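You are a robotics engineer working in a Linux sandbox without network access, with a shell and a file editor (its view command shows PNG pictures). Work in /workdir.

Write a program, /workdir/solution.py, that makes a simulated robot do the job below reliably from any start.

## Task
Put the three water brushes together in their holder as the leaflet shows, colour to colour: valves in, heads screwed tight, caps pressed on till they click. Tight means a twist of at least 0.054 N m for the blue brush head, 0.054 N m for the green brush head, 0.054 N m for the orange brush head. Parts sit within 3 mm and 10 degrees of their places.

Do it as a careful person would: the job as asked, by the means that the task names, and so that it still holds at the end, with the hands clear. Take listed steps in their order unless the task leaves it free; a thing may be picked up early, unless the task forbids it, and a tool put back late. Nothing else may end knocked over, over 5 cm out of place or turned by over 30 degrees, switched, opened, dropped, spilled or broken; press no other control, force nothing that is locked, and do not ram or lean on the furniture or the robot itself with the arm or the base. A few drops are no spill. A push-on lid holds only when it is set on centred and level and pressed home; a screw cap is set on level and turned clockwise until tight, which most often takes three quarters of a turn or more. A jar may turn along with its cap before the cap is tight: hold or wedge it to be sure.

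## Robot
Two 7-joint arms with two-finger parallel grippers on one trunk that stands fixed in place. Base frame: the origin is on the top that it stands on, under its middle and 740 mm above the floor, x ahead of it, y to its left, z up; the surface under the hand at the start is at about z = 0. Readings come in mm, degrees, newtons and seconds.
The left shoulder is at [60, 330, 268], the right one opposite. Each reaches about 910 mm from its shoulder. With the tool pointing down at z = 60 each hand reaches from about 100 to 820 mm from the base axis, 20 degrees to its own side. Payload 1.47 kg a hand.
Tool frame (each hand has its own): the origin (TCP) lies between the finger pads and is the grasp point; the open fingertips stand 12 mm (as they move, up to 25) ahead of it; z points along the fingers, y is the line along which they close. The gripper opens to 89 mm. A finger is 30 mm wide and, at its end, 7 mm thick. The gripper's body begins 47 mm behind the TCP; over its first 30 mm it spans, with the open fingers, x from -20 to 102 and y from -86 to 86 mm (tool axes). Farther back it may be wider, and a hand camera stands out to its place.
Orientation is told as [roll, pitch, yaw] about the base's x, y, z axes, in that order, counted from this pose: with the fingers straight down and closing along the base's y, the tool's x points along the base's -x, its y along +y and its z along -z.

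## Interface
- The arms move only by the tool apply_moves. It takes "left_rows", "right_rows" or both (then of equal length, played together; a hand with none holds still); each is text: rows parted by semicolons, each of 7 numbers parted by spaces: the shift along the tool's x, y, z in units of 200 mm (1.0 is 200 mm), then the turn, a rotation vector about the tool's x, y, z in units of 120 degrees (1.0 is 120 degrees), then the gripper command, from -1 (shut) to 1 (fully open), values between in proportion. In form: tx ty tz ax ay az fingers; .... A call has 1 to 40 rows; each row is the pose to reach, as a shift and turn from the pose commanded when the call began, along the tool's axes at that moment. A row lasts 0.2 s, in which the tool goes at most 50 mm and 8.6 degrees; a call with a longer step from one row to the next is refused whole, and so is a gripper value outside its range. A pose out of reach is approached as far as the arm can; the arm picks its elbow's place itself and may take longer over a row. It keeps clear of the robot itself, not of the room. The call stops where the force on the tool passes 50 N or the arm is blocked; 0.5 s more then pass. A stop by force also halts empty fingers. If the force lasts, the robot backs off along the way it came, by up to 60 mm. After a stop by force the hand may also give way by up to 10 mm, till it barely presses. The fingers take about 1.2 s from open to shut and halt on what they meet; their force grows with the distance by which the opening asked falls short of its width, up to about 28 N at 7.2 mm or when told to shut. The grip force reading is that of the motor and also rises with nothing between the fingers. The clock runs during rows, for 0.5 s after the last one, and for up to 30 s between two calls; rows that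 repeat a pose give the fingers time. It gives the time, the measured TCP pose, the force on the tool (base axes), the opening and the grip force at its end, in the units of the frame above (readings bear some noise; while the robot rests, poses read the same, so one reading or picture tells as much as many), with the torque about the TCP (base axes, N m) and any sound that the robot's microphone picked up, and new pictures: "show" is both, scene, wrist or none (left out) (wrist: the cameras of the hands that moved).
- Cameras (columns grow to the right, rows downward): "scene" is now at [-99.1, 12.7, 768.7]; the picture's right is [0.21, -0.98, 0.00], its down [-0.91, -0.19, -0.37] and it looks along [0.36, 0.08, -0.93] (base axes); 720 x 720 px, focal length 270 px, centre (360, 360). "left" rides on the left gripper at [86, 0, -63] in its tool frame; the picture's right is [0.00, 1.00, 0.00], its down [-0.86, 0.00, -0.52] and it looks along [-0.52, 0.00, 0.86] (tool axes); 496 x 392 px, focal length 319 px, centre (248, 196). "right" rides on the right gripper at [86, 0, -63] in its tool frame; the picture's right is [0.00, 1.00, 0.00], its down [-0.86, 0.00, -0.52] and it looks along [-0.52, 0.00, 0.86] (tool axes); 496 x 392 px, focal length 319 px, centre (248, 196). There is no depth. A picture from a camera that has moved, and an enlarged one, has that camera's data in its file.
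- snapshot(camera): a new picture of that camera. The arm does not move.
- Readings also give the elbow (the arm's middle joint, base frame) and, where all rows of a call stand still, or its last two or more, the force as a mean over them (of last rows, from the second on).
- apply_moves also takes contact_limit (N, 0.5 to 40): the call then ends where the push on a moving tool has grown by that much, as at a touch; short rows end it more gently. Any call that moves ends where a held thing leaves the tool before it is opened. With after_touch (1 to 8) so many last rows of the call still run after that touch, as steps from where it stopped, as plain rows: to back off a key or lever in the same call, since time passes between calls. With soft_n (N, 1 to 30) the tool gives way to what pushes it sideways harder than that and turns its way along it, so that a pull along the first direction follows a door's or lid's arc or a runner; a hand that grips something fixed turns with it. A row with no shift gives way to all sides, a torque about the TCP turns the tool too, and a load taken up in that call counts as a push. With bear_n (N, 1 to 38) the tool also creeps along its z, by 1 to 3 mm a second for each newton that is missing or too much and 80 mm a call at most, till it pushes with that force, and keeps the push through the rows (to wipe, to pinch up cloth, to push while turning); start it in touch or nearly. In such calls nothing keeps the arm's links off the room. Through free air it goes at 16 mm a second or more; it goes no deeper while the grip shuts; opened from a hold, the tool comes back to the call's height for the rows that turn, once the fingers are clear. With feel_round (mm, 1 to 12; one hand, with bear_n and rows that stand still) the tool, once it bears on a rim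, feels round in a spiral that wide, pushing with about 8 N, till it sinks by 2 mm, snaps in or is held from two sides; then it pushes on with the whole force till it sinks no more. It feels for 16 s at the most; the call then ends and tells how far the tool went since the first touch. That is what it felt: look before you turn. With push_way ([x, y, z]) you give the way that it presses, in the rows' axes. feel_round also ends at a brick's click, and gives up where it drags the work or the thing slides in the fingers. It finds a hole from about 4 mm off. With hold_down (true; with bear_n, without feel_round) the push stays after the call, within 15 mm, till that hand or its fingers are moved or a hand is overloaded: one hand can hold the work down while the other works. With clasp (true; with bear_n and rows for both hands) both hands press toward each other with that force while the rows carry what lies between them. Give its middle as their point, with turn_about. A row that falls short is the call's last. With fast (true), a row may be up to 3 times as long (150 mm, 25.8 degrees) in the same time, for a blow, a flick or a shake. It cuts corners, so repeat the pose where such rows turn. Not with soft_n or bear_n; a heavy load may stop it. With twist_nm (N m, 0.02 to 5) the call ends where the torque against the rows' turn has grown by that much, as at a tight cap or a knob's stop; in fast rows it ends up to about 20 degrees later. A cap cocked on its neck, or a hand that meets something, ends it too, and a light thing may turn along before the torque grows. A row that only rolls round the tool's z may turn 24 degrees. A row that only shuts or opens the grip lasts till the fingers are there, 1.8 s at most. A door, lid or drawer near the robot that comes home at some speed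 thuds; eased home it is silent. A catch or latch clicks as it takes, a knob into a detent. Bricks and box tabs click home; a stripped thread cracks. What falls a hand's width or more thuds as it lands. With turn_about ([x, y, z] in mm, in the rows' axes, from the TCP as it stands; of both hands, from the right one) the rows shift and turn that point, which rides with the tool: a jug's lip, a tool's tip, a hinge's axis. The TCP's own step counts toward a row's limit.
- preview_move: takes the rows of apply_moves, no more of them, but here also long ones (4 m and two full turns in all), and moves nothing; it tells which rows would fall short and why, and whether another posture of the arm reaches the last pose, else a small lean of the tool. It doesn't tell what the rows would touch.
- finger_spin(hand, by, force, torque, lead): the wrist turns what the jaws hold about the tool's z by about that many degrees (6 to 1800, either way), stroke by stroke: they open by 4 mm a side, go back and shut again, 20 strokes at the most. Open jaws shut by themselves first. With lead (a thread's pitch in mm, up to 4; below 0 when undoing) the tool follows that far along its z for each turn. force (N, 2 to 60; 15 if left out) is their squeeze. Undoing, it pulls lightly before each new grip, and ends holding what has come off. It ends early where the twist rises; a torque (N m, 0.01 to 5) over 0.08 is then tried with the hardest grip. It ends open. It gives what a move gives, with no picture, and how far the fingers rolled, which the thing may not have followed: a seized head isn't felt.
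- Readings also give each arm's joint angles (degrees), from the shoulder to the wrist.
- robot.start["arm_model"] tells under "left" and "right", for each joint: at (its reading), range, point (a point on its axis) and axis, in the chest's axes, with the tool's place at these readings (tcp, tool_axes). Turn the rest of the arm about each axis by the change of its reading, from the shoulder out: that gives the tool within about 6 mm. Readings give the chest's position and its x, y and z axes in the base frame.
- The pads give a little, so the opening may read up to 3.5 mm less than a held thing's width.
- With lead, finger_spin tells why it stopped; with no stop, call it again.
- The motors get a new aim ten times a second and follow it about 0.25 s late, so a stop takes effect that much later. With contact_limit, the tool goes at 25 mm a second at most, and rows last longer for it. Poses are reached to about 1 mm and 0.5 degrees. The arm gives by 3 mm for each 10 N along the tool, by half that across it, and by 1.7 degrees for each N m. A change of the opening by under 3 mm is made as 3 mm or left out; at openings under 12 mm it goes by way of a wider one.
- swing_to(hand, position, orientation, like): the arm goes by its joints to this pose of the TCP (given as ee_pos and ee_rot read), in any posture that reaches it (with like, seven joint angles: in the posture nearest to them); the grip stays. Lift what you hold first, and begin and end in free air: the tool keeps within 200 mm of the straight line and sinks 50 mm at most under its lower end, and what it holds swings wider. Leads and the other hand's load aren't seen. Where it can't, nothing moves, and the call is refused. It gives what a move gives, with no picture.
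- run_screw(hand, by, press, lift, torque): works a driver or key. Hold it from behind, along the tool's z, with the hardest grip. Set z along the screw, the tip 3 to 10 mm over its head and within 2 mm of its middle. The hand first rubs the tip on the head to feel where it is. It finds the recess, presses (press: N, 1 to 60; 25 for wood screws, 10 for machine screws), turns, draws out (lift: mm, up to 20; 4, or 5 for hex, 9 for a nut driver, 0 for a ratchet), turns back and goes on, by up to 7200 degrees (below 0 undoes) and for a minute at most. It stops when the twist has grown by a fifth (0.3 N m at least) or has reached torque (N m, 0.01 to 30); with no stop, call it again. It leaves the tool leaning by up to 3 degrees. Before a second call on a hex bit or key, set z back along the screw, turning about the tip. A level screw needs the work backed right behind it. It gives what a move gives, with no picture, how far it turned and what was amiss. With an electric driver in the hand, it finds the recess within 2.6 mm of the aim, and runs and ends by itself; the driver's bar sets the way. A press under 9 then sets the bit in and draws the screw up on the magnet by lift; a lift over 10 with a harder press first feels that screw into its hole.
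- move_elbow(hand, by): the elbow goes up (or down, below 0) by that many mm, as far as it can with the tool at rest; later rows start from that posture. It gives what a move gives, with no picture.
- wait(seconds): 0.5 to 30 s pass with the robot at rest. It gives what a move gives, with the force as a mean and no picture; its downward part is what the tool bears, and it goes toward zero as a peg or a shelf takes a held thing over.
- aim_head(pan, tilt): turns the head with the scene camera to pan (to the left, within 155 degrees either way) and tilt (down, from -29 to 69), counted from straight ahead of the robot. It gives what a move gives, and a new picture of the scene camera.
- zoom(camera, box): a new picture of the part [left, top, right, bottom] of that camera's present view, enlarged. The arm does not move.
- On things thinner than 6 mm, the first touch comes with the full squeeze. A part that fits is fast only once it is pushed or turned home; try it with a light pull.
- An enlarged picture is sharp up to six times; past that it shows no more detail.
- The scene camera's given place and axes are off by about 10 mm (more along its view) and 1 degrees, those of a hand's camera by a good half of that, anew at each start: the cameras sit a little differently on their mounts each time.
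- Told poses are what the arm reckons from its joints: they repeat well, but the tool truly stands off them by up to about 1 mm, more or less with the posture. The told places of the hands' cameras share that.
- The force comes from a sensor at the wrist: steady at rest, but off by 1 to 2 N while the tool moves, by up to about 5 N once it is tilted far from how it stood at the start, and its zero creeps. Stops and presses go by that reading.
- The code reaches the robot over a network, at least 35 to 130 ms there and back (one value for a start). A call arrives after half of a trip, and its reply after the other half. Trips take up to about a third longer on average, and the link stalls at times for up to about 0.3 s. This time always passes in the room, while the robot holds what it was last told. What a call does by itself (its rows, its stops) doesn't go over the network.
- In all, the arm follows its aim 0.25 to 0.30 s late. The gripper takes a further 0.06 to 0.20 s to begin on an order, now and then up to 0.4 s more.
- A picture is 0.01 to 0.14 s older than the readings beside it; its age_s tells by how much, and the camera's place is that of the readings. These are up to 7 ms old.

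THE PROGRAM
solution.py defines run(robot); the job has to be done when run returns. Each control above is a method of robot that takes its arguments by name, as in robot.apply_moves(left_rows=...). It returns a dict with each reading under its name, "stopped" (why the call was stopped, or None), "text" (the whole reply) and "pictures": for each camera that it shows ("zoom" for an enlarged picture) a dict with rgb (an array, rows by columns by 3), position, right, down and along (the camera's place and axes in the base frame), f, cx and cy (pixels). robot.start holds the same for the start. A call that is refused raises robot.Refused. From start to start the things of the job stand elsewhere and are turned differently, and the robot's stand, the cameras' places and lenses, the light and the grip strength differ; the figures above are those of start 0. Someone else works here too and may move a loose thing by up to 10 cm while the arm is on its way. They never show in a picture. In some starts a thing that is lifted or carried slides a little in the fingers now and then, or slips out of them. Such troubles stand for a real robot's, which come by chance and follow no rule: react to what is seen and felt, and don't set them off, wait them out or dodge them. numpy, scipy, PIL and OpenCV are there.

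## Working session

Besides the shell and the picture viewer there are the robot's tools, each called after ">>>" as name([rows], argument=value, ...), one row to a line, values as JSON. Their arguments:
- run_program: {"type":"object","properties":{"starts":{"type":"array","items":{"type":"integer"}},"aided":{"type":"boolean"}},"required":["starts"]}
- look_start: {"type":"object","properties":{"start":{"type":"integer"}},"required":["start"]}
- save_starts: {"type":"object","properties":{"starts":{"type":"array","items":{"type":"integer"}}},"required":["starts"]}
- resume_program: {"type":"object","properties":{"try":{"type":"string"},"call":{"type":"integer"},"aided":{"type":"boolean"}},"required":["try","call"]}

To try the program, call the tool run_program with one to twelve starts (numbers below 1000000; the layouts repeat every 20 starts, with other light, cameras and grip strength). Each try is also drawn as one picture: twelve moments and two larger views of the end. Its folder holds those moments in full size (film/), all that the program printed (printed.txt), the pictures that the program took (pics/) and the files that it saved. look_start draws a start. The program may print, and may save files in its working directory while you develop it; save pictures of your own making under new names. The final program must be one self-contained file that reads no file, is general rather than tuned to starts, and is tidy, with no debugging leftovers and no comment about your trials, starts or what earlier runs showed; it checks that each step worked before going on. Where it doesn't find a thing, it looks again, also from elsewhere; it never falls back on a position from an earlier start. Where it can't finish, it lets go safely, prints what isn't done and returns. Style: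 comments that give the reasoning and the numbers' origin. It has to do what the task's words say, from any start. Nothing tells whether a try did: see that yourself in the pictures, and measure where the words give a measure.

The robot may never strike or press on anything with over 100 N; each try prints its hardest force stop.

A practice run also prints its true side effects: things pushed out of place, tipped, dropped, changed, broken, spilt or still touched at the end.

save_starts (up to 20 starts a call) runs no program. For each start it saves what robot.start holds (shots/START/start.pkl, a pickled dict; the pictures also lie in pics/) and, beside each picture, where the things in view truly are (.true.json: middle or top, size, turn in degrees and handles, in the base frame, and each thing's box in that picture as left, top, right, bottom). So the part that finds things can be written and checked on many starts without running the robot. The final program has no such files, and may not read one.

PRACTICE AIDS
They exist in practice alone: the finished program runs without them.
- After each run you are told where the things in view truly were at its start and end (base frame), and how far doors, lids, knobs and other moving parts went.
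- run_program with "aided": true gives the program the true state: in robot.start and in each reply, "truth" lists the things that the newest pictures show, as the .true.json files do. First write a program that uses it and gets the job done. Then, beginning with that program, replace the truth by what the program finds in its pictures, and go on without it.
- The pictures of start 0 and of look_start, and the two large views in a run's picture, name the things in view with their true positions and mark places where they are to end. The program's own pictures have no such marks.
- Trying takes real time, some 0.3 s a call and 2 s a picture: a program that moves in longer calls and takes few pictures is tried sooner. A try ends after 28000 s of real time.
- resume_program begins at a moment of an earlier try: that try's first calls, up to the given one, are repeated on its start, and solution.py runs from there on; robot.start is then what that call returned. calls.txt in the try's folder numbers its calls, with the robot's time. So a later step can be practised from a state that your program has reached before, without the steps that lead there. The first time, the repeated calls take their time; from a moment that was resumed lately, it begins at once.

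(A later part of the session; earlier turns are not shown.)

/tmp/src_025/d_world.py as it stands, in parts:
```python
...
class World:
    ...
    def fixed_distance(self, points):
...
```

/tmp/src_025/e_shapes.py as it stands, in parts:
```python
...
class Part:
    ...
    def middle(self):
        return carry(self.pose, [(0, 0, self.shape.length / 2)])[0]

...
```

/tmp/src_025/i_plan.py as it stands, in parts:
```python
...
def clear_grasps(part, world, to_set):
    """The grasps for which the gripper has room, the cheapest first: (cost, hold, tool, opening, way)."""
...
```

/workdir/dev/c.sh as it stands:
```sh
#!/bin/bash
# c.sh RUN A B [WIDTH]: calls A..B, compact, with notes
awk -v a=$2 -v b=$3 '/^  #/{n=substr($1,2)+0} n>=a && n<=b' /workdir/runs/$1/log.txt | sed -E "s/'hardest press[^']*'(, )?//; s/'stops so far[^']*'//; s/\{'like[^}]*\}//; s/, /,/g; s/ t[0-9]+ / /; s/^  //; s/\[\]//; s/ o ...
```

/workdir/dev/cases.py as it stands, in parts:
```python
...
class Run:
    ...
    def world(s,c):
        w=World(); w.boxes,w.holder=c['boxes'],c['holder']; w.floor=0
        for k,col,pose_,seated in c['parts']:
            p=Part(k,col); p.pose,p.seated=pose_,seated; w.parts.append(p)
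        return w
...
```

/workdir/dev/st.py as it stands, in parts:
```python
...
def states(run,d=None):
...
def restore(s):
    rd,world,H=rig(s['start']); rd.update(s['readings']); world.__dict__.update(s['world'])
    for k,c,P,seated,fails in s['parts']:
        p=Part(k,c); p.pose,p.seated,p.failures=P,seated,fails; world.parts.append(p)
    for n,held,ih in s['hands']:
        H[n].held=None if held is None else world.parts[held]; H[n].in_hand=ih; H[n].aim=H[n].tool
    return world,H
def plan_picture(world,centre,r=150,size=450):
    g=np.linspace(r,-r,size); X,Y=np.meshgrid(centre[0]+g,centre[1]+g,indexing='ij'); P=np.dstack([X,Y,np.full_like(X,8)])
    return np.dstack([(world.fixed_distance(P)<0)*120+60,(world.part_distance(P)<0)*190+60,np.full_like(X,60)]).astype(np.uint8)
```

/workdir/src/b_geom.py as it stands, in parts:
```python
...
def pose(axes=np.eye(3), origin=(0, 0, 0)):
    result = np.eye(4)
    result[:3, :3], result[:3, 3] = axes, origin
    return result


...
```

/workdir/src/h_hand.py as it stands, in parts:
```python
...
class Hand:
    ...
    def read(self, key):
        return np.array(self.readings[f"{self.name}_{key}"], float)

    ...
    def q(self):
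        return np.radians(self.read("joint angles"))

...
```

>>> run_program(starts=[31,33,34,35,36,37,38,39], aided=true)

```text
start 31: the program ran to its end; ended at 1582 s after 927 calls; force stops 0; side effects: none; picture: runs/025_start31/film.png
truly, at the start (base frame, mm): blue brush barrel middle [256.0, 244.0, 8.0], turned -84.0 degrees; flow valve middle [431.0, 178.0, 9.0], turned -110.0 degrees; green brush barrel middle [325.0, 409.0, 8.0], turned -103.0 degrees; flow valve middle [459.0, -10.0, 9.0], turned -139.0 degrees; orange brush barrel middle [413.0, 329.0, 8.0], turned -68.0 degrees; flow valve middle [293.0, 185.0, 9.0], turned 158.0 degrees; blue brush head middle [311.0, -198.0, 8.0], turned -36.0 degrees; blue brush cap middle [413.0, 80.0, 10.0], turned 161.0 degrees; green brush head middle [422.0, -208.0, 8.0], turned -59.0 degrees; green brush cap middle [236.0, -37.0, 24.0], turned 147.0 degrees; orange brush head middle [484.0, 71.0, 8.0], turned 16.0 degrees; orange brush cap middle [355.0, -212.0, 10.0], turned -105.0 degrees; water brush leaflet middle [629.0, 178.0, 133.0], turned -89.0 degrees; peg board middle [270.0, 20.0, 11.0], turned -74.0 degrees; palette disc middle [385.0, -378.0, 18.0], turned -90.0 degrees
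truly, at the end (base frame, mm): blue brush barrel middle [365.0, 198.0, 56.0], turned 178.0 degrees; green brush barrel middle [365.0, 140.0, 56.0], turned 179.0 degrees; orange brush barrel middle [365.0, 82.0, 56.0], turned -1.0 degrees; blue brush head middle [365.0, 198.0, 120.0], turned -32.0 degrees; blue brush cap middle [365.0, 198.0, 133.0], turned -47.0 degrees; green brush head middle [365.0, 140.0, 120.0], turned 93.0 degrees; green brush cap middle [365.0, 140.0, 133.0], turned -12.0 degrees; orange brush head middle [365.0, 82.0, 120.0], turned -148.0 degrees; orange brush cap middle [365.0, 82.0, 133.0], turned -110.0 degrees
Setback: the orange cap has slipped out of the fingers
All three brushes are put together.
cpu 266 MB 374

start 33: the program ran to its end; ended at 1740 s after 983 calls; force stops 0; side effects: none; picture: runs/025_start33/film.png
truly, at the start (base frame, mm): blue brush barrel middle [310.0, 343.0, 8.0], turned -99.0 degrees; flow valve middle [267.0, 207.0, 9.0], turned -110.0 degrees; green brush barrel middle [352.0, 415.0, 8.0], turned -99.0 degrees; flow valve middle [452.0, 211.0, 9.0], turned -68.0 degrees; orange brush barrel middle [412.0, 285.0, 8.0], turned -100.0 degrees; flow valve middle [267.0, -192.0, 9.0], turned 58.0 degrees; blue brush head middle [238.0, 89.0, 8.0], turned 35.0 degrees; blue brush cap middle [208.0, 43.0, 10.0], turned -60.0 degrees; green brush head middle [472.0, 108.0, 8.0], turned 69.0 degrees; green brush cap middle [420.0, 85.0, 10.0], turned 98.0 degrees; orange brush head middle [319.0, 110.0, 8.0], turned 23.0 degrees; orange brush cap middle [207.0, 157.0, 10.0], turned 4.0 degrees; water brush leaflet middle [618.0, 125.0, 133.0], turned -91.0 degrees; peg board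 middle [345.0, -75.0, 11.0], turned -90.0 degrees
truly, at the end (base frame, mm): blue brush barrel middle [365.0, 198.0, 56.0], turned -180.0 degrees; flow valve middle [365.0, 82.0, 104.0], turned -28.0 degrees; green brush barrel middle [365.0, 140.0, 56.0], turned 179.0 degrees; orange brush barrel middle [365.0, 82.0, 56.0], turned -1.0 degrees; blue brush head middle [365.0, 198.0, 120.0], turned -51.0 degrees; blue brush cap middle [365.0, 198.0, 133.0], turned -48.0 degrees; green brush head middle [365.0, 140.0, 120.0], turned -11.0 degrees; green brush cap middle [365.0, 140.0, 133.0], turned -25.0 degrees; orange brush head middle [365.0, 82.0, 120.0], turned 171.0 degrees; orange brush cap middle [365.0, 82.0, 133.0], turned -127.0 degrees
Setback: the fingers met something on their way to the green head
All three brushes are put together.
cpu 401 MB 374

start 34: the program ran to its end; ended at 2540 s after 1288 calls; force stops 0; side effects: none; picture: runs/025_start34/film.png
truly, at the start (base frame, mm): blue brush barrel middle [190.0, 350.0, 8.0], turned -103.0 degrees; flow valve middle [86.0, 154.0, 9.0], turned -57.0 degrees; green brush barrel middle [295.0, 419.0, 8.0], turned -86.0 degrees; flow valve middle [319.0, 58.0, 9.0], turned -140.0 degrees; orange brush barrel middle [175.0, 299.0, 8.0], turned -97.0 degrees; flow valve middle [319.0, 158.0, 9.0], turned 15.0 degrees; blue brush cap middle [397.0, 24.0, 10.0], turned 22.0 degrees; green brush head middle [147.0, 150.0, 8.0], turned -177.0 degrees; green brush cap middle [151.0, 41.0, 10.0], turned 85.0 degrees; orange brush cap middle [158.0, 198.0, 10.0], turned 15.0 degrees; water brush leaflet middle [531.0, 189.0, 133.0], turned -90.0 degrees; peg board middle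 [245.0, -75.0, 11.0], turned -90.0 degrees
truly, at the end (base frame, mm): blue brush barrel middle [265.0, 198.0, 56.0], turned -180.0 degrees; green brush barrel middle [265.0, 140.0, 56.0], turned 0.0 degrees; flow valve middle [265.0, 81.0, 104.0], turned -120.0 degrees; orange brush barrel middle [265.0, 82.0, 56.0], turned -1.0 degrees; flow valve middle [265.0, 140.0, 104.0], turned -30.0 degrees; blue brush head middle [265.0, 198.0, 120.0], turned -29.0 degrees; blue brush cap middle [265.0, 198.0, 133.0], turned -45.0 degrees; green brush head middle [265.0, 140.0, 120.0], turned -110.0 degrees; green brush cap middle [265.0, 139.0, 133.0], turned -28.0 degrees; orange brush head middle [265.0, 82.0, 120.0], turned -131.0 degrees; orange brush cap middle [265.0, 82.0, 133.0], turned -66.0 degrees
Setback: the fingers did not shut on the valve of the blue brush as they should
Setback: the robot refused swing_to: it found no way there; nothing moved
All three brushes are put together.
cpu 619 MB 375

start 35: the program ran to its end; ended at 1619 s after 968 calls; force stops 0; side effects: none; picture: runs/025_start35/film.png
truly, at the start (base frame, mm): blue brush barrel middle [239.0, 255.0, 8.0], turned -93.0 degrees; flow valve middle [433.0, -164.0, 9.0], turned -73.0 degrees; green brush barrel middle [273.0, 417.0, 8.0], turned -64.0 degrees; flow valve middle [360.0, -65.0, 9.0], turned 60.0 degrees; orange brush barrel middle [273.0, 329.0, 8.0], turned -116.0 degrees; flow valve middle [436.0, 85.0, 9.0], turned -12.0 degrees; blue brush head middle [412.0, 183.0, 8.0], turned -168.0 degrees; blue brush cap middle [455.0, 164.0, 10.0], turned -172.0 degrees; green brush head middle [197.0, -47.0, 22.0], turned 143.0 degrees; green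 brush cap middle [322.0, 132.0, 10.0], turned -15.0 degrees; orange brush head middle [221.0, 186.0, 8.0], turned -140.0 degrees; orange brush cap middle [113.0, -104.0, 10.0], turned -148.0 degrees; water brush leaflet middle [609.0, 186.0, 133.0], turned -90.0 degrees; peg board middle [229.0, -47.0, 11.0], turned -114.0 degrees
truly, at the end (base frame, mm): blue brush barrel middle [365.0, 198.0, 56.0], turned 180.0 degrees; green brush barrel middle [365.0, 140.0, 56.0], turned 179.0 degrees; flow valve middle [365.0, 82.0, 104.0], turned -100.0 degrees; orange brush barrel middle [365.0, 82.0, 56.0], turned -90.0 degrees; flow valve middle [365.0, 139.0, 104.0], turned 39.0 degrees; blue brush head middle [365.0, 198.0, 120.0], turned -31.0 degrees; blue brush cap middle [365.0, 198.0, 133.0], turned -28.0 degrees; green brush head middle [365.0, 140.0, 120.0], turned 89.0 degrees; green brush cap middle [365.0, 140.0, 133.0], turned 8.0 degrees; orange brush head middle [365.0, 82.0, 120.0], turned -152.0 degrees; orange brush cap middle [365.0, 82.0, 133.0], turned -147.0 degrees
All three brushes are put together.
cpu 260 MB 375

start 36: the program ran to its end; ended at 1389 s after 767 calls; force stops 0; side effects: none; picture: runs/025_start36/film.png
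truly, at the start (base frame, mm): blue brush barrel middle [262.0, 394.0, 8.0], turned -98.0 degrees; flow valve middle [339.0, 274.0, 9.0], turned 82.0 degrees; flow valve middle [359.0, 87.0, 9.0], turned 0.0 degrees; orange brush barrel middle [243.0, 348.0, 8.0], turned -86.0 degrees; flow valve middle [293.0, -132.0, 9.0], turned -19.0 degrees; blue brush head middle [207.0, 147.0, 8.0], turned -175.0 degrees; blue brush cap middle [234.0, 297.0, 10.0], turned 158.0 degrees; green brush head middle [206.0, 202.0, 8.0], turned 138.0 degrees; green brush cap middle [205.0, -62.0, 24.0], turned 100.0 degrees; orange brush head middle [143.0, -139.0, 8.0], turned -136.0 degrees; orange brush cap middle [293.0, 303.0, 10.0], turned -159.0 degrees; water brush leaflet middle [506.0, 209.0, 133.0], turned -86.0 degrees; peg board middle [181.0, -34.0, 11.0], turned -91.0 degrees
truly, at the end (base frame, mm): blue brush barrel middle [265.0, 248.0, 56.0], turned 180.0 degrees; flow valve middle [265.0, 248.0, 104.0], turned -49.0 degrees; green brush barrel middle [265.0, 190.0, 56.0], turned 180.0 degrees; flow valve middle [265.0, 190.0, 104.0], turned 76.0 degrees; orange brush barrel middle [265.0, 132.0, 56.0], turned 0.0 degrees; flow valve middle [358.0, -131.0, 9.0], turned -157.0 degrees; blue brush head middle [265.0, 248.0, 120.0], turned -50.0 degrees; blue brush cap middle [265.0, 248.0, 133.0], turned -49.0 degrees; green brush head middle [265.0, 190.0, 120.0], turned -149.0 degrees; green brush cap middle [265.0, 190.0, 133.0], turned -129.0 degrees; orange brush head middle [143.0, -139.0, 8.0], turned -136.0 degrees; orange brush cap middle [293.0, 303.0, 10.0], turned -159.0 degrees
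Setback: the fingers cannot get at the valve of the orange brush
Setback: the fingers cannot get at the valve of the orange brush
Not done: valve of the orange brush, orange head, orange cap
cpu 288 MB 374

start 37: the program ran to its end; ended at 1763 s after 1000 calls; force stops 0; side effects: none; picture: runs/025_start37/film.png
truly, at the start (base frame, mm): blue brush barrel middle [351.0, 346.0, 8.0], turned -81.0 degrees; flow valve middle [326.0, 238.0, 9.0], turned 10.0 degrees; green brush barrel middle [404.0, 443.0, 8.0], turned -73.0 degrees; flow valve middle [229.0, 78.0, 9.0], turned 43.0 degrees; orange brush barrel middle [322.0, 283.0, 8.0], turned -76.0 degrees; flow valve middle [177.0, 61.0, 9.0], turned 90.0 degrees; blue brush head middle [278.0, 62.0, 8.0], turned 6.0 degrees; blue brush cap middle [262.0, 200.0, 10.0], turned -53.0 degrees; green brush head middle [432.0, 251.0, 8.0], turned 36.0 degrees; green brush cap middle [437.0, 171.0, 10.0], turned 120.0 degrees; orange brush head middle [236.0, -177.0, 8.0], turned -153.0 degrees; orange brush cap middle [308.0, 164.0, 10.0], turned 107.0 degrees; water brush leaflet middle [582.0, 82.0, 133.0], turned -88.0 degrees; peg board middle [315.0, -84.0, 11.0], turned -86.0 degrees
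truly, at the end (base frame, mm): blue brush barrel middle [365.0, 198.0, 56.0], turned 180.0 degrees; flow valve middle [365.0, 140.0, 104.0], turned -46.0 degrees; green brush barrel middle [365.0, 140.0, 56.0], turned 180.0 degrees; flow valve middle [365.0, 82.0, 104.0], turned 86.0 degrees; orange brush barrel middle [365.0, 82.0, 56.0], turned 0.0 degrees; flow valve middle [366.0, 198.0, 104.0], turned 119.0 degrees; blue brush head middle [366.0, 198.0, 120.0], turned -30.0 degrees; blue brush cap middle [366.0, 198.0, 133.0], turned 104.0 degrees; green brush head middle [365.0, 140.0, 120.0], turned 110.0 degrees; green brush cap middle [365.0, 140.0, 133.0], turned -42.0 degrees; orange brush head middle [365.0, 82.0, 120.0], turned 150.0 degrees; orange brush cap middle [365.0, 82.0, 133.0], turned -147.0 degrees
Setback: stopped in row 9 (left hand): the arm was blocked; the commanded pose is now the measured one
All three brushes are put together.
cpu 369 MB 375

start 38: the program ran to its end; ended at 1472 s after 870 calls; force stops 0; side effects: none; picture: runs/025_start38/film.png
truly, at the start (base frame, mm): blue brush barrel middle [268.0, 252.0, 8.0], turned -86.0 degrees; flow valve middle [370.0, -220.0, 9.0], turned -129.0 degrees; green brush barrel middle [435.0, 350.0, 8.0], turned -52.0 degrees; flow valve middle [232.0, -65.0, 9.0], turned -113.0 degrees; orange brush barrel middle [439.0, 213.0, 8.0], turned -67.0 degrees; flow valve middle [330.0, -215.0, 9.0], turned 120.0 degrees; blue brush head middle [482.0, 55.0, 8.0], turned 15.0 degrees; blue brush cap middle [474.0, -108.0, 10.0], turned -143.0 degrees; green brush head middle [463.0, 192.0, 8.0], turned -24.0 degrees; green brush cap middle [217.0, -168.0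, 10.0], turned -164.0 degrees; orange brush head middle [222.0, 180.0, 8.0], turned -162.0 degrees; orange brush cap middle [238.0, -118.0, 10.0], turned -7.0 degrees; water brush leaflet middle [635.0, 102.0, 133.0], turned -93.0 degrees; peg board middle [345.0, -75.0, 11.0], turned -90.0 degrees; palette disc middle [385.0, -378.0, 18.0], turned -90.0 degrees
truly, at the end (base frame, mm): blue brush barrel middle [365.0, 198.0, 56.0], turned 179.0 degrees; green brush barrel middle [365.0, 140.0, 56.0], turned -180.0 degrees; flow valve middle [366.0, 140.0, 104.0], turned -80.0 degrees; orange brush barrel middle [365.0, 82.0, 56.0], turned -90.0 degrees; blue brush head middle [365.0, 198.0, 120.0], turned -68.0 degrees; blue brush cap middle [365.0, 198.0, 133.0], turned 112.0 degrees; green brush head middle [365.0, 140.0, 120.0], turned 130.0 degrees; green brush cap middle [365.0, 140.0, 133.0], turned -70.0 degrees; orange brush head middle [365.0, 82.0, 120.0], turned -150.0 degrees; orange brush cap middle [365.0, 82.0, 133.0], turned 171.0 degrees
All three brushes are put together.
cpu 232 MB 375

start 39: the program ran to its end; ended at 1773 s after 990 calls; force stops 0; side effects: none; picture: runs/025_start39/film.png
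truly, at the start (base frame, mm): blue brush barrel middle [435.0, 327.0, 8.0], turned -124.0 degrees; flow valve middle [316.0, 229.0, 9.0], turned 95.0 degrees; green brush barrel middle [352.0, 439.0, 8.0], turned -76.0 degrees; flow valve middle [217.0, 193.0, 9.0], turned 159.0 degrees; orange brush barrel middle [410.0, 289.0, 8.0], turned -119.0 degrees; flow valve middle [260.0, 91.0, 9.0], turned 177.0 degrees; blue brush head middle [471.0, -13.0, 8.0], turned 64.0 degrees; blue brush cap middle [486.0, 78.0, 10.0], turned -150.0 degrees; green brush head middle [210.0, -43.0, 8.0], turned -71.0 degrees; green brush cap middle [246.0, -177.0, 10.0], turned 21.0 degrees; orange brush head middle [328.0, -213.0, 8.0], turned 74.0 degrees; orange brush cap middle [483.0, 273.0, 10.0], turned -86.0 degrees; peg board middle [335.0, -79.0, 11.0], turned -89.0 degrees; water brush leaflet middle [632.0, 123.0, 133.0], turned -93.0 degrees; palette disc middle [385.0, -378.0, 18.0], turned -90.0 degrees
truly, at the end (base frame, mm): blue brush barrel middle [365.0, 198.0, 56.0], turned 179.0 degrees; flow valve middle [365.0, 82.0, 104.0], turned -81.0 degrees; green brush barrel middle [365.0, 140.0, 56.0], turned -180.0 degrees; flow valve middle [365.0, 198.0, 104.0], turned -143.0 degrees; orange brush barrel middle [365.0, 82.0, 56.0], turned 0.0 degrees; flow valve middle [365.0, 140.0, 104.0], turned -84.0 degrees; blue brush head middle [365.0, 198.0, 120.0], turned -32.0 degrees; blue brush cap middle [365.0, 198.0, 133.0], turned 120.0 degrees; green brush head middle [365.0, 140.0, 120.0], turned 110.0 degrees; green brush cap middle [365.0, 140.0, 133.0], turned -30.0 degrees; orange brush head middle [365.0, 82.0, 120.0], turned -158.0 degrees;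 orange brush cap middle [365.0, 82.0, 133.0], turned 160.0 degrees
Setback: the fingers met something on their way to the blue head
Setback: the fingers met something on their way to the blue head
All three brushes are put together.
cpu 348 MB 374
```

```bash
cd /workdir; dev/s.sh '025_*'; for r in runs/025_*; do grep '^\* inspect' $r/log.txt | sed 's/.*support=//' | sort -n | head -6 | tr '\n' ' '; echo; done
```

```text
== 025_start31
[112 aside blue head] +ob +gb +bb +vo +vg +vb +oh +gh +bh [722 !the orange cap has slipped out fingers] +oc +gc +bc [927 All threees are put together.] [927 cpu 266 MB 374]
== 025_start33
[119 aside orange barrel] [150 aside orange head] [185 !the fingers met something on their way to the green head] [201 aside green head] +ob +gb +bb +vo +vg +vb +oh +gh +bh +oc +gc +bc [983 All threees are put together.] [983 cpu 401 MB 374]
== 025_start34
[41 !no camera can be brought near] [73 aside orange head] [100 aside green head] [130 aside blue head] [164 !the orange cap lies otherwise than was planned for] [176 aside orange cap] [235 !the orange barrel is not seen well in the fingers] [236 aside orange barrel] +ob +gb +bb +vo +vg [514 !the fingers did not shut on the valve blue as they should] [541 NOWAY l[48, 41]close_picture] [541 NOWAY l[48, 45]close_picture] [568 aside valve blue] [607 aside valve blue] [686 REFUSED it found no way there; nothin] [688 REFUSED it found no way there; nothin] [690 !the robot refused swing_to: it found no way there; nothing moved] +vb +oh +gh +bh +oc +gc +bc [1288 All threees are put together.] [1288 cpu 619 MB 375]
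   repeated: {'aside valve blue': 3, 'REFUSED it found no way there; nothin': 3}
== 025_start35
[106 aside orange head] [134 aside blue head] [147 nudge green cap] [180 aside green cap] +ob +gb +bb +vo +vg +vb +oh +gh +bh +oc +gc +bc [968 All threees are put together.] [968 cpu 260 MB 375]
== 025_start36
[120 aside green head] [146 aside blue head] +ob +gb +bb [301 !the valve orange is not where it was] [328 !no camera can be brought near] [328 !the fingers cannot get at the valve orange] [328 !the fingers cannot get at the valve orange] +vg +vb +gh +bh +gc +bc [767 Not done: valve orange, orange head, orange cap] [767 cpu 288 MB 374]
   repeated: {'!the fingers cannot get at the valve ora': 8}
== 025_start37
[113 aside green head] [141 aside orange cap] [173 aside green cap] +ob +gb +bb [364 REFUSED it found no way there; nothin] [366 REFUSED it found no way there; nothin] [378 NOWAY r[31, 113]mount] [380 NOWAY r[31, 113]go_to] +vo [414 NOWAY l[105, 25]set_in] [414 NOWAY l[105, 33]set_in] [414 NOWAY l[105, 31]set_in] [414 NOWAY l[105, 27]set_in] +vg +vb +oh [591 wrist leant] [591 !stopped in row 9 (left hand): the arm was blocked; the commanded pose is now the measured] +gh +bh +oc +gc +bc [1000 All threees are put together.] [1000 cpu 369 MB 375]
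== 025_start38
+ob +gb +bb +vo +vg +vb +oh +gh +bh +oc +gc +bc [870 All threees are put together.] [870 cpu 232 MB 375]
== 025_start39
[106 aside blue head] +ob +gb +bb [294 NOWAY l[105, 15]set_in] [294 NOWAY l[105, 20]set_in] [294 NOWAY l[105, 37]set_in] [294 NOWAY l[105, 32]set_in] +vo +vg +vb +oh +gh [623 !the fingers met something on their way to the blue head] [645 !the fingers met something on their way to the blue head] +bh +oc +gc +bc [990 All threees are put together.] [990 cpu 348 MB 374]
   repeated: {'!the fingers met something on their way ': 4}
0.57 0.71 0.73 0.74 0.74 0.8 
0.64 0.68 0.75 0.75 0.75 0.76 
0.0 0.16 0.62 0.7 0.71 0.73 
0.64 0.71 0.74 0.78 0.79 0.8 
0.3 0.64 0.73 0.75 0.76 0.76 
0.62 0.71 0.71 0.77 0.77 0.81 
0.71 0.78 0.78 0.78 0.79 0.79 
0.76 0.77 0.77 0.78 0.78 0.78 
```

```bash
cd /workdir; cat src/i_plan.py
```

```text
# ---------------------------------------------------------------------------------------------------
# Choosing how to grip a part and how to set it in
# ---------------------------------------------------------------------------------------------------

STAND_OFF = 55.0  # how far from a part the hand looks at it before it closes in

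Hold = collections.namedtuple("Hold", "tool cost fit_to_set")
Grasp = collections.namedtuple("Grasp", "hand tool opening way posture cost")
Nudge = collections.namedtuple("Nudge", "hand posture part tool stroke rolls after")


@functools.lru_cache
def holds(kind):
    """Tool poses in a part's frame that have its axis between the pads, the hand on its +x side."""
    shape, found = shape_of(kind, COLOURS[0]), []
    (first, last), tip = shape.grip, fingertip(2 * shape.radius)
    pad_middle, pad_half = np.array([0, tip - PAD_LENGTH / 2]), np.array([PAD_HALF_WIDTH, PAD_LENGTH / 2]) - PAD_CORNER
    wanted = min(14, last - first - 0.8)  # the length of axis between the pads that holds a part straight
    axis = np.arange(-80, 80, 0.1)[:, None] * UP
    # The pads reach past the axis by depth: nearly to the table, half as far, or (standing parts) to their middle.
    depths = {shape.radius - 1.3: 0.0, shape.radius / 2: 1.5, PAD_HALF_WIDTH: 0.0}
    for lean, side, depth in itertools.product(range(0, 151, 15), (1, -1), depths):
        tool = turn(y=lean) @ frame((0, 0, 0), -UP, (side, 0, 0))
        tool[0, 3] = PAD_CORNER - depth - (pad_middle @ tool[0, :3:2] - pad_half @ np.abs(tool[0, :3:2]))
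        on_pad = corner_distance(np.abs(carry(inverse(tool), axis)[:, ::2] - pad_middle) - pad_half) < PAD_CORNER
        low, high = axis[on_pad, 2][[0, -1]]
        for inset in np.linspace(0.8, last - first - wanted, 1 + int(last - first) // 14):
            rise = first + inset - low if lean <= 90 else last - inset - high
            length = min(last, high + rise) - max(first, low + rise)
            # The own camera should see the part's lower end and its seat from the side, not from above.
            camera = shift(z=rise) @ tool @ CAMERA_MOUNT
            view, below = unit(camera[:3, 3] - first * UP), carry(inverse(camera), -np.arange(0, 31, 6)[:, None] * UP)
            cost = 1.5 * view[2] ** 2 + 3 * (np.abs(below[:, 1]) > CAMERA_SPREAD * below[:, 2]).mean()
            cost += depths[depth] + 3 * max(0, 1 - length / wanted) + (lean > 135)
            found.append(Hold(shift(z=rise) @ tool, cost, lean <= 105 and (shape.square or abs(view[2]) < 0.9)))
    return found


def crowding(room, wanted):
    return 3 * np.maximum(0, 1 - room / wanted) ** 2


def plan_setting(hand, part, hold, seat, leeway=0.0):
    """From which side to set a part, held like this, on its seat: (turn about the seat, posture, cost).

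    With some leeway the fingers may come down on the brush or the holder that much before the part is home.
    """
    world, shape = hand.world, part.shape
    turns = np.array([turn(z=angle) for angle in range(0, 360, 90 if shape.square else 20)])
    tools = seat @ turns @ hold
    load = gripper_balls(2 * shape.radius + 10)
    lift = shift(z=shape.sinks + 35)
    ways = np.stack([lift @ tools, tools, tools @ shift(z=-STAND_OFF / 2), tools @ shift(z=-STAND_OFF)], 1)
    large = world.clearance(carry_balls(ways, load[load[:, 3] > 4]), part).min(1)
    fingers = world.clearance(carry_balls(tools, gripper_balls(2 * shape.radius)), part)
    best, mouth = (None, None, np.inf), carry(seat, ring(shape.radius, shape.sinks)[::4])
    for k in np.flatnonzero((large > 3 - leeway) & (fingers > 0.3 - leeway)):
        posture, cost = hand.postures(ways[k], load)
        eye = (shift(z=shape.sinks + 8) @ tools[k] @ CAMERA_MOUNT)[:3, 3]
        cost += crowding(large[k], 12) + 3 * world.blocked(mouth, eye, NO_SCREENS, world.brush(part.colour)).mean()
        best = min(best, (turns[k], posture, cost), key=lambda option: option[2])
    return best


def clear_grasps(part, world, to_set):
    """The grasps for which the gripper has room, the cheapest first: (cost, hold, tool, opening, way)."""
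    shape, options, chance = part.shape, [], np.random.default_rng(part.failures)
    usable = [k for k, hold in enumerate(holds(part.kind)) if hold.fit_to_set or not to_set]
    rolls = np.array([turn(z=angle) for angle in range(0, 360, 90 if shape.square else 15)])
    index, tools = np.repeat(usable, len(rolls)), np.vstack([part.pose @ rolls @ holds(part.kind)[k].tool for k in usable])
    keep = (tools[:, 2, 2] < -0.45) & (np.abs(tools[:, 2, 1]) < 0.55)
    index, tools = index[keep], tools[keep]
    body = carry_balls(part.pose, shape.balls * (1, 1, 1, 0.8))
    bedded_in = world.clearance(body, part)  # below zero for a part that is stuck half way onto its seat
    # The hand closes in from above, within the plane of its pads, or else along its fingers.
    from_above = unit(UP - tools[:, 2, 1, None] * tools[:, :3, 1])
    for (play, price), (ways, toll) in itertools.product(((6, 0), (2.2, 1.2)), ((from_above, 0), (-tools[:, :3, 2], 0.5))):
        opening = 2 * (shape.radius + play)
        alive, room = np.arange(len(tools)), np.full(len(tools), np.inf)
        for back, least in ((0, 0.8), (8, 1.5), (22, 1.5), (38, 1.5), (STAND_OFF, 4)):
            balls = carry_balls(tools[alive], gripper_balls(opening))
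            balls[..., :3] += back * ways[alive, None]
            # Large balls are drawn less exactly and ride farther from the camera's aim: 3 mm more for them.
            balls[..., 3] += 3 * (balls[..., 3] > 6)
            gaps = world.clearance(balls, part)
            if back:
                room[alive] = np.minimum(room[alive], gaps)
                lifted = body[None].repeat(len(alive), 0)
                lifted[..., :3] += back * ways[alive, None]
                gaps[world.clearance(lifted, part) < min(bedded_in, 0) - 0.5] = 0
            alive = alive[gaps > least]
        for k in alive:
            cost = holds(part.kind)[index[k]].cost + price + toll + crowding(room[k], 7)
            cost += 5 * abs(tools[k, 2, 1]) + 8 * max(0, tools[k, 2, 2] + 0.65)
            cost += chance.uniform(0, 2 * part.failures)  # what has failed is not tried in just the same way
            options.append((cost, index[k], tools[k], opening, ways[k]))
    return sorted(options, key=lambda option: option[0])


def plan_grasp(part, hands, seat=None):
    """The best grasp of a part; with a seat, one in which it can be set there without gripping it anew."""
    settings, postures, best = {}, {}, None
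    for cost, k, tool, opening, way in clear_grasps(part, hands[0].world, seat is not None):
        if best is not None and (cost + 1 > best.cost or len(postures) > 60):
            break
        for hand in hands:
            # Grasps that differ by a few mm only are alike to the arm.
            key = (hand.name, *np.round(tool[:3, :3], 1).flat, *np.round(tool[:3, 3] / 12), *np.round(way, 1))
            if key not in postures:
                postures[key] = hand.postures([shift(*STAND_OFF * way) @ tool, tool], gripper_balls(opening))
            posture, total = postures[key][0], cost + postures[key][1]
            if seat is not None and total < (np.inf if best is None else best.cost):
                if (hand.name, k) not in settings:
                    settings[hand.name, k] = plan_setting(hand, part, holds(part.kind)[k].tool, seat)[2]
                total += settings[hand.name, k]
            if total < (np.inf if best is None else best.cost):
                best = Grasp(hand, inverse(part.pose) @ tool, opening, way, posture, total)
    return best


@contextlib.contextmanager
def imagined(part, place):
    """Plan as if a part were somewhere else."""
    real, part.pose = part.pose, place
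    try:
        yield
    finally:
        part.pose = real


def placings(hand, part, foot):
    """The ways in which a hand can put what it holds on this spot: (cost, pose at rest, tool, posture)."""
    world, shape, hold, options = hand.world, part.shape, inverse(hand.in_hand), []
    upright = part.kind == "valve" and hold[2, 2] < -0.45
    load = gripper_balls(2 * shape.radius + 10)
    for yaw in range(0, 360, 45):
        place = resting_poses(shape, foot, [yaw])[1 if upright else 0]
        # Pads that reach past the part would meet the table first; the part then falls the last bit.
        tool = shift(z=max(0, 1 - (carry_balls(place @ hold, load) @ (0, 0, 1, -1)).min())) @ place @ hold
        room = world.clearance(carry_balls(shift(z=10) @ tool, load), part)
        if room > 8 and world.distance(carry(place, shape.balls[:, :3]), part, floor=False).min() > 30:
            posture, cost = hand.postures([shift(z=STAND_OFF) @ tool, tool], load)
            if posture is not None:
                options.append((cost + 0.15 * np.abs(posture - hand.q).sum(), place, tool, posture))
    return sorted(options, key=lambda option: option[0])


def plan_putting_aside(hand, part, hands):
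    """Where to put a held part so that it can be gripped well afterwards: (pose at rest, tool, posture)."""
    world, best, usable = hand.world, (np.inf,), 0
    spots = np.array([(x, y, 0.0) for x in range(130, 500, 25) for y in range(-200, 450, 25)])
    # Free table at hand height is wanted, and some way off the holder, where the brushes will stand.
    space = np.minimum(world.distance(spots + 8 * UP, part, floor=False),
                       np.linalg.norm((spots - world.holder[:3, 3]) * (1, 0.6, 0), axis=1) - 55)
    merit = np.minimum(space, 100) - 0.05 * np.linalg.norm(spots - hand.tool[:3, 3], axis=1)
    for _ in range(12):
        foot = spots[merit.argmax()]
        merit[np.linalg.norm(spots - foot, axis=1) < 60] = -np.inf
        for cost, place, tool, posture in placings(hand, part, foot)[:5]:
            if best[0] > 2.5:
                with imagined(part, place):
                    grasp = plan_grasp(part, hands, world.seat(part))
                cost = cost / 2 + (100 if grasp is None else grasp.cost)
                best = min(best, (cost, place, tool, posture), key=lambda option: option[0])
        usable += best[0] < 100
        if best[0] < 3 + usable:  # the longer the search, the less choosy
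            break
    if np.isinf(best[0]):
        raise Setback(f"there is no free place for the {part}")
    return best[1:]


def neighbours(part, world):
    """The loose parts that lie so near to this one that a finger may not fit between them."""
    balls = carry_balls(part.pose, part.shape.balls)
    return [one for one in world.parts if one is not part and one.pose is not None and not one.seated
            and (one.distance(balls[:, :3]) - balls[:, 3]).min() < 16]


def grip_room(part, world):
    """The room for a plain grasp from above: that on its tighter side, and a share of that on both."""
    tools = np.array([part.pose @ turn(z=roll) @ hold.tool for roll in range(0, 360, 90) for hold in holds(part.kind)])
    balls = gripper_balls(2 * part.shape.radius + 6)
    gaps = world.distance(carry(tools[tools[:, 2, 2] < -0.8], balls[:, :3]), part, floor=False) - balls[:, 3]
    sides = np.array([gaps[:, side * balls[:, 1] >= 0].min(1) for side in (-1, 1)])
    return (np.minimum(sides.min(0), 8) + 0.3 * np.minimum(sides, 18).sum(0)).max(initial=-50)


def nudges(part):
    """How shut fingertips can shift a lying part: (its pose afterwards, stroke, rolls, the tips' first places).

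    A round part rolls under them, half as far as they go, a head in an arc about its tip. They slide if
    they pull along a part, so that way it is pushed from an end, though never by its bristles.
    """
    shape, along = part.shape, heading(part.yaw)
    across = np.cross(UP, along)
    first, crest, last = carry(part.pose, np.outer((0, np.mean(shape.grip), shape.length), UP))
    for far in () if shape.square else (-18, -12, -6, 6, 12, 18):
        swing = np.degrees(-far / np.linalg.norm(last - crest))
        move = shift(*last) @ turn(z=swing) @ shift(*-last) if shape.droop else shift(*far * across)
        # The tips' end face is flat for 12 mm to either side, and the part must stay under it.
        tips = [frame(crest + shape.radius * UP + aside * across, -UP, side * across)
                for aside in sorted(range(-11, 12), key=lambda aside: abs(aside + far / 2)) if abs(aside + far) <= 11
                for side in (1, -1)]
        yield move @ part.pose, 2 * far * across, True, tips
    for (end, way), far in itertools.product([(first, along), (last, -along)][:1 if shape.droop else 2], (15, 30, 45, 65)):
        # The tips come down 4 mm short of the end: low on it, or else where they pass over the board.
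        tips = [frame(end - (half + 4) * way + aside * across + z * UP, -UP, side * wide)
                for z in (3 - shape.radius, shape.radius - 4.5) for wide, half in ((across, 7), (along, PAD_HALF_WIDTH))
                for aside in (0, -half / 2, half / 2) for side in (1, -1)]
        yield shift(*far * way) @ part.pose, (far + 4) * way, False, tips


def plan_nudge(wanted, hands):
    """The nudge, of this part or of a neighbour, that makes the most room to grip it."""
    world, load, options = hands[0].world, gripper_balls(0), []
    now = grip_room(wanted, world)
    for part in (one for one in [wanted] + neighbours(wanted, world) if abs(one.pose[2, 2]) < 0.4):
        # Lifted by 4 mm, the part's balls leave out the table and the holder's flat tabs.
        balls = carry_balls(part.pose, part.shape.balls) + (0, 0, 4, 0)
        for after, stroke, rolls, tips in nudges(part):
            path = np.linspace(balls, carry_balls(after, part.shape.balls) + (0, 0, 4, 0), 9)
            with imagined(part, after):
                gain = grip_room(wanted, world) - now - 0.02 * np.linalg.norm(stroke)
            if gain < 0.3 or world.clearance(path, part).min() < min(world.clearance(balls, part), 1) - 0.5:
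                continue
            for k, tip in enumerate(tips):
                tool = tip @ shift(z=-fingertip(0))
                tools = np.array([shift(*stroke * share) @ tool for share in np.linspace(0, 1, 6)])
                room = world.clearance(carry_balls(tools, load), part).min()
                if room > 1.2:
                    options.append((crowding(room, 4) + k / len(tips) - gain, part, tool, stroke, rolls, after))
    for _, part, tool, stroke, rolls, after in sorted(options, key=lambda option: option[0])[:80]:
        for hand in sorted(hands, key=lambda one: np.linalg.norm(one.arm.shoulder - part.middle)):
            posture, _ = hand.postures([shift(z=STAND_OFF) @ tool, tool, shift(*stroke) @ tool], load)
            if posture is not None:
                return Nudge(hand, posture, part, tool, stroke, rolls, after)
    raise Setback(f"the fingers cannot get at the {wanted}")
```

```bash
cd /workdir; dev/c.sh 025_start36 296 329 150 | grep -v "swing\|snapshot"; export OMP_NUM_THREADS=1; cat > dev/t36.py <<'EOF'
exec(open('/workdir/dev/st.py').read())
S=[s for s in states('025_start36') if s['what']=='drag']; s=S[0]; world,H=restore(s); p=world.parts[s['kw']['part']]
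print(s['call'],p,p.middle.round(),p.pose[:3,2].round(2),world.walls,[(str(q),q.middle.round().tolist()) for q in world.parts if q.pose is not None and not q.seated])
print('fixed',world.fixed_distance(p.middle[None]),'grasps',len(clear_grasps(p,world,False)))
im=plan_picture(world,(280,0),r=400,size=600); cv2.imwrite('/workdir/pics/m.png',im)
EOF
python dev/t36.py
```

```text
#297 apply_ r [317.5,-145.1,89.6] [0.1,-44.8,-139.8] F [2.6,1.7,-0.6] Tz -0.05 w 88.8 q [38,21,0,118,-2,86,-2] 
#298 zoom right
#299 apply_ r [285.2,-106.5,89.5] [0.2,-44.8,-139.8] F [2.6,1.5,-0.2] Tz -0.06 w 88.8 q [41,21,3,118,1,86,3] 
#300 zoom right
#301 apply_ r [301.4,-125.6,89.4] [0.1,-44.8,-139.8] F [2.8,1.5,-0.6] Tz -0.08 w 88.8 q [39,20,1,118,0,86,0] 
* look valve orange brush support=[0.06,0.07] moved=[-0.58,0.85,0.48] turned=[0.06,0.08,0.0]
Setback: the valve orange brush is not where it was
#322 zoom left
#324 zoom left
* inspect valve orange brush support=0.3
#328 zoom right
Setback: no camera can be brought near
Setback: the fingers cannot get at the valve orange brush
Setback: the fingers cannot get at the valve orange brush
Setback: the fingers cannot get at the valve orange brush
328 valve of the orange brush [  98. -276.   10.] [-0.    0.01  1.  ] [636. 582.] [('valve of the orange brush', [98.0, -276.0, 10.0]), ('valve of the green brush', [358.0, 86.0, 9.0]), ('valve of the blue brush', [339.0, 274.0, 9.0]), ('orange head', [142.0, -140.0, 8.0]), ('green head', [405.0, -125.0, 8.0]), ('blue head', [330.0, -0.0, 8.0]), ('orange cap', [293.0, 303.0, 10.0]), ('green cap', [204.0, -63.0, 24.0]), ('blue cap', [233.0, 296.0, 10.0])]
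fixed [2.03] grasps 0
```

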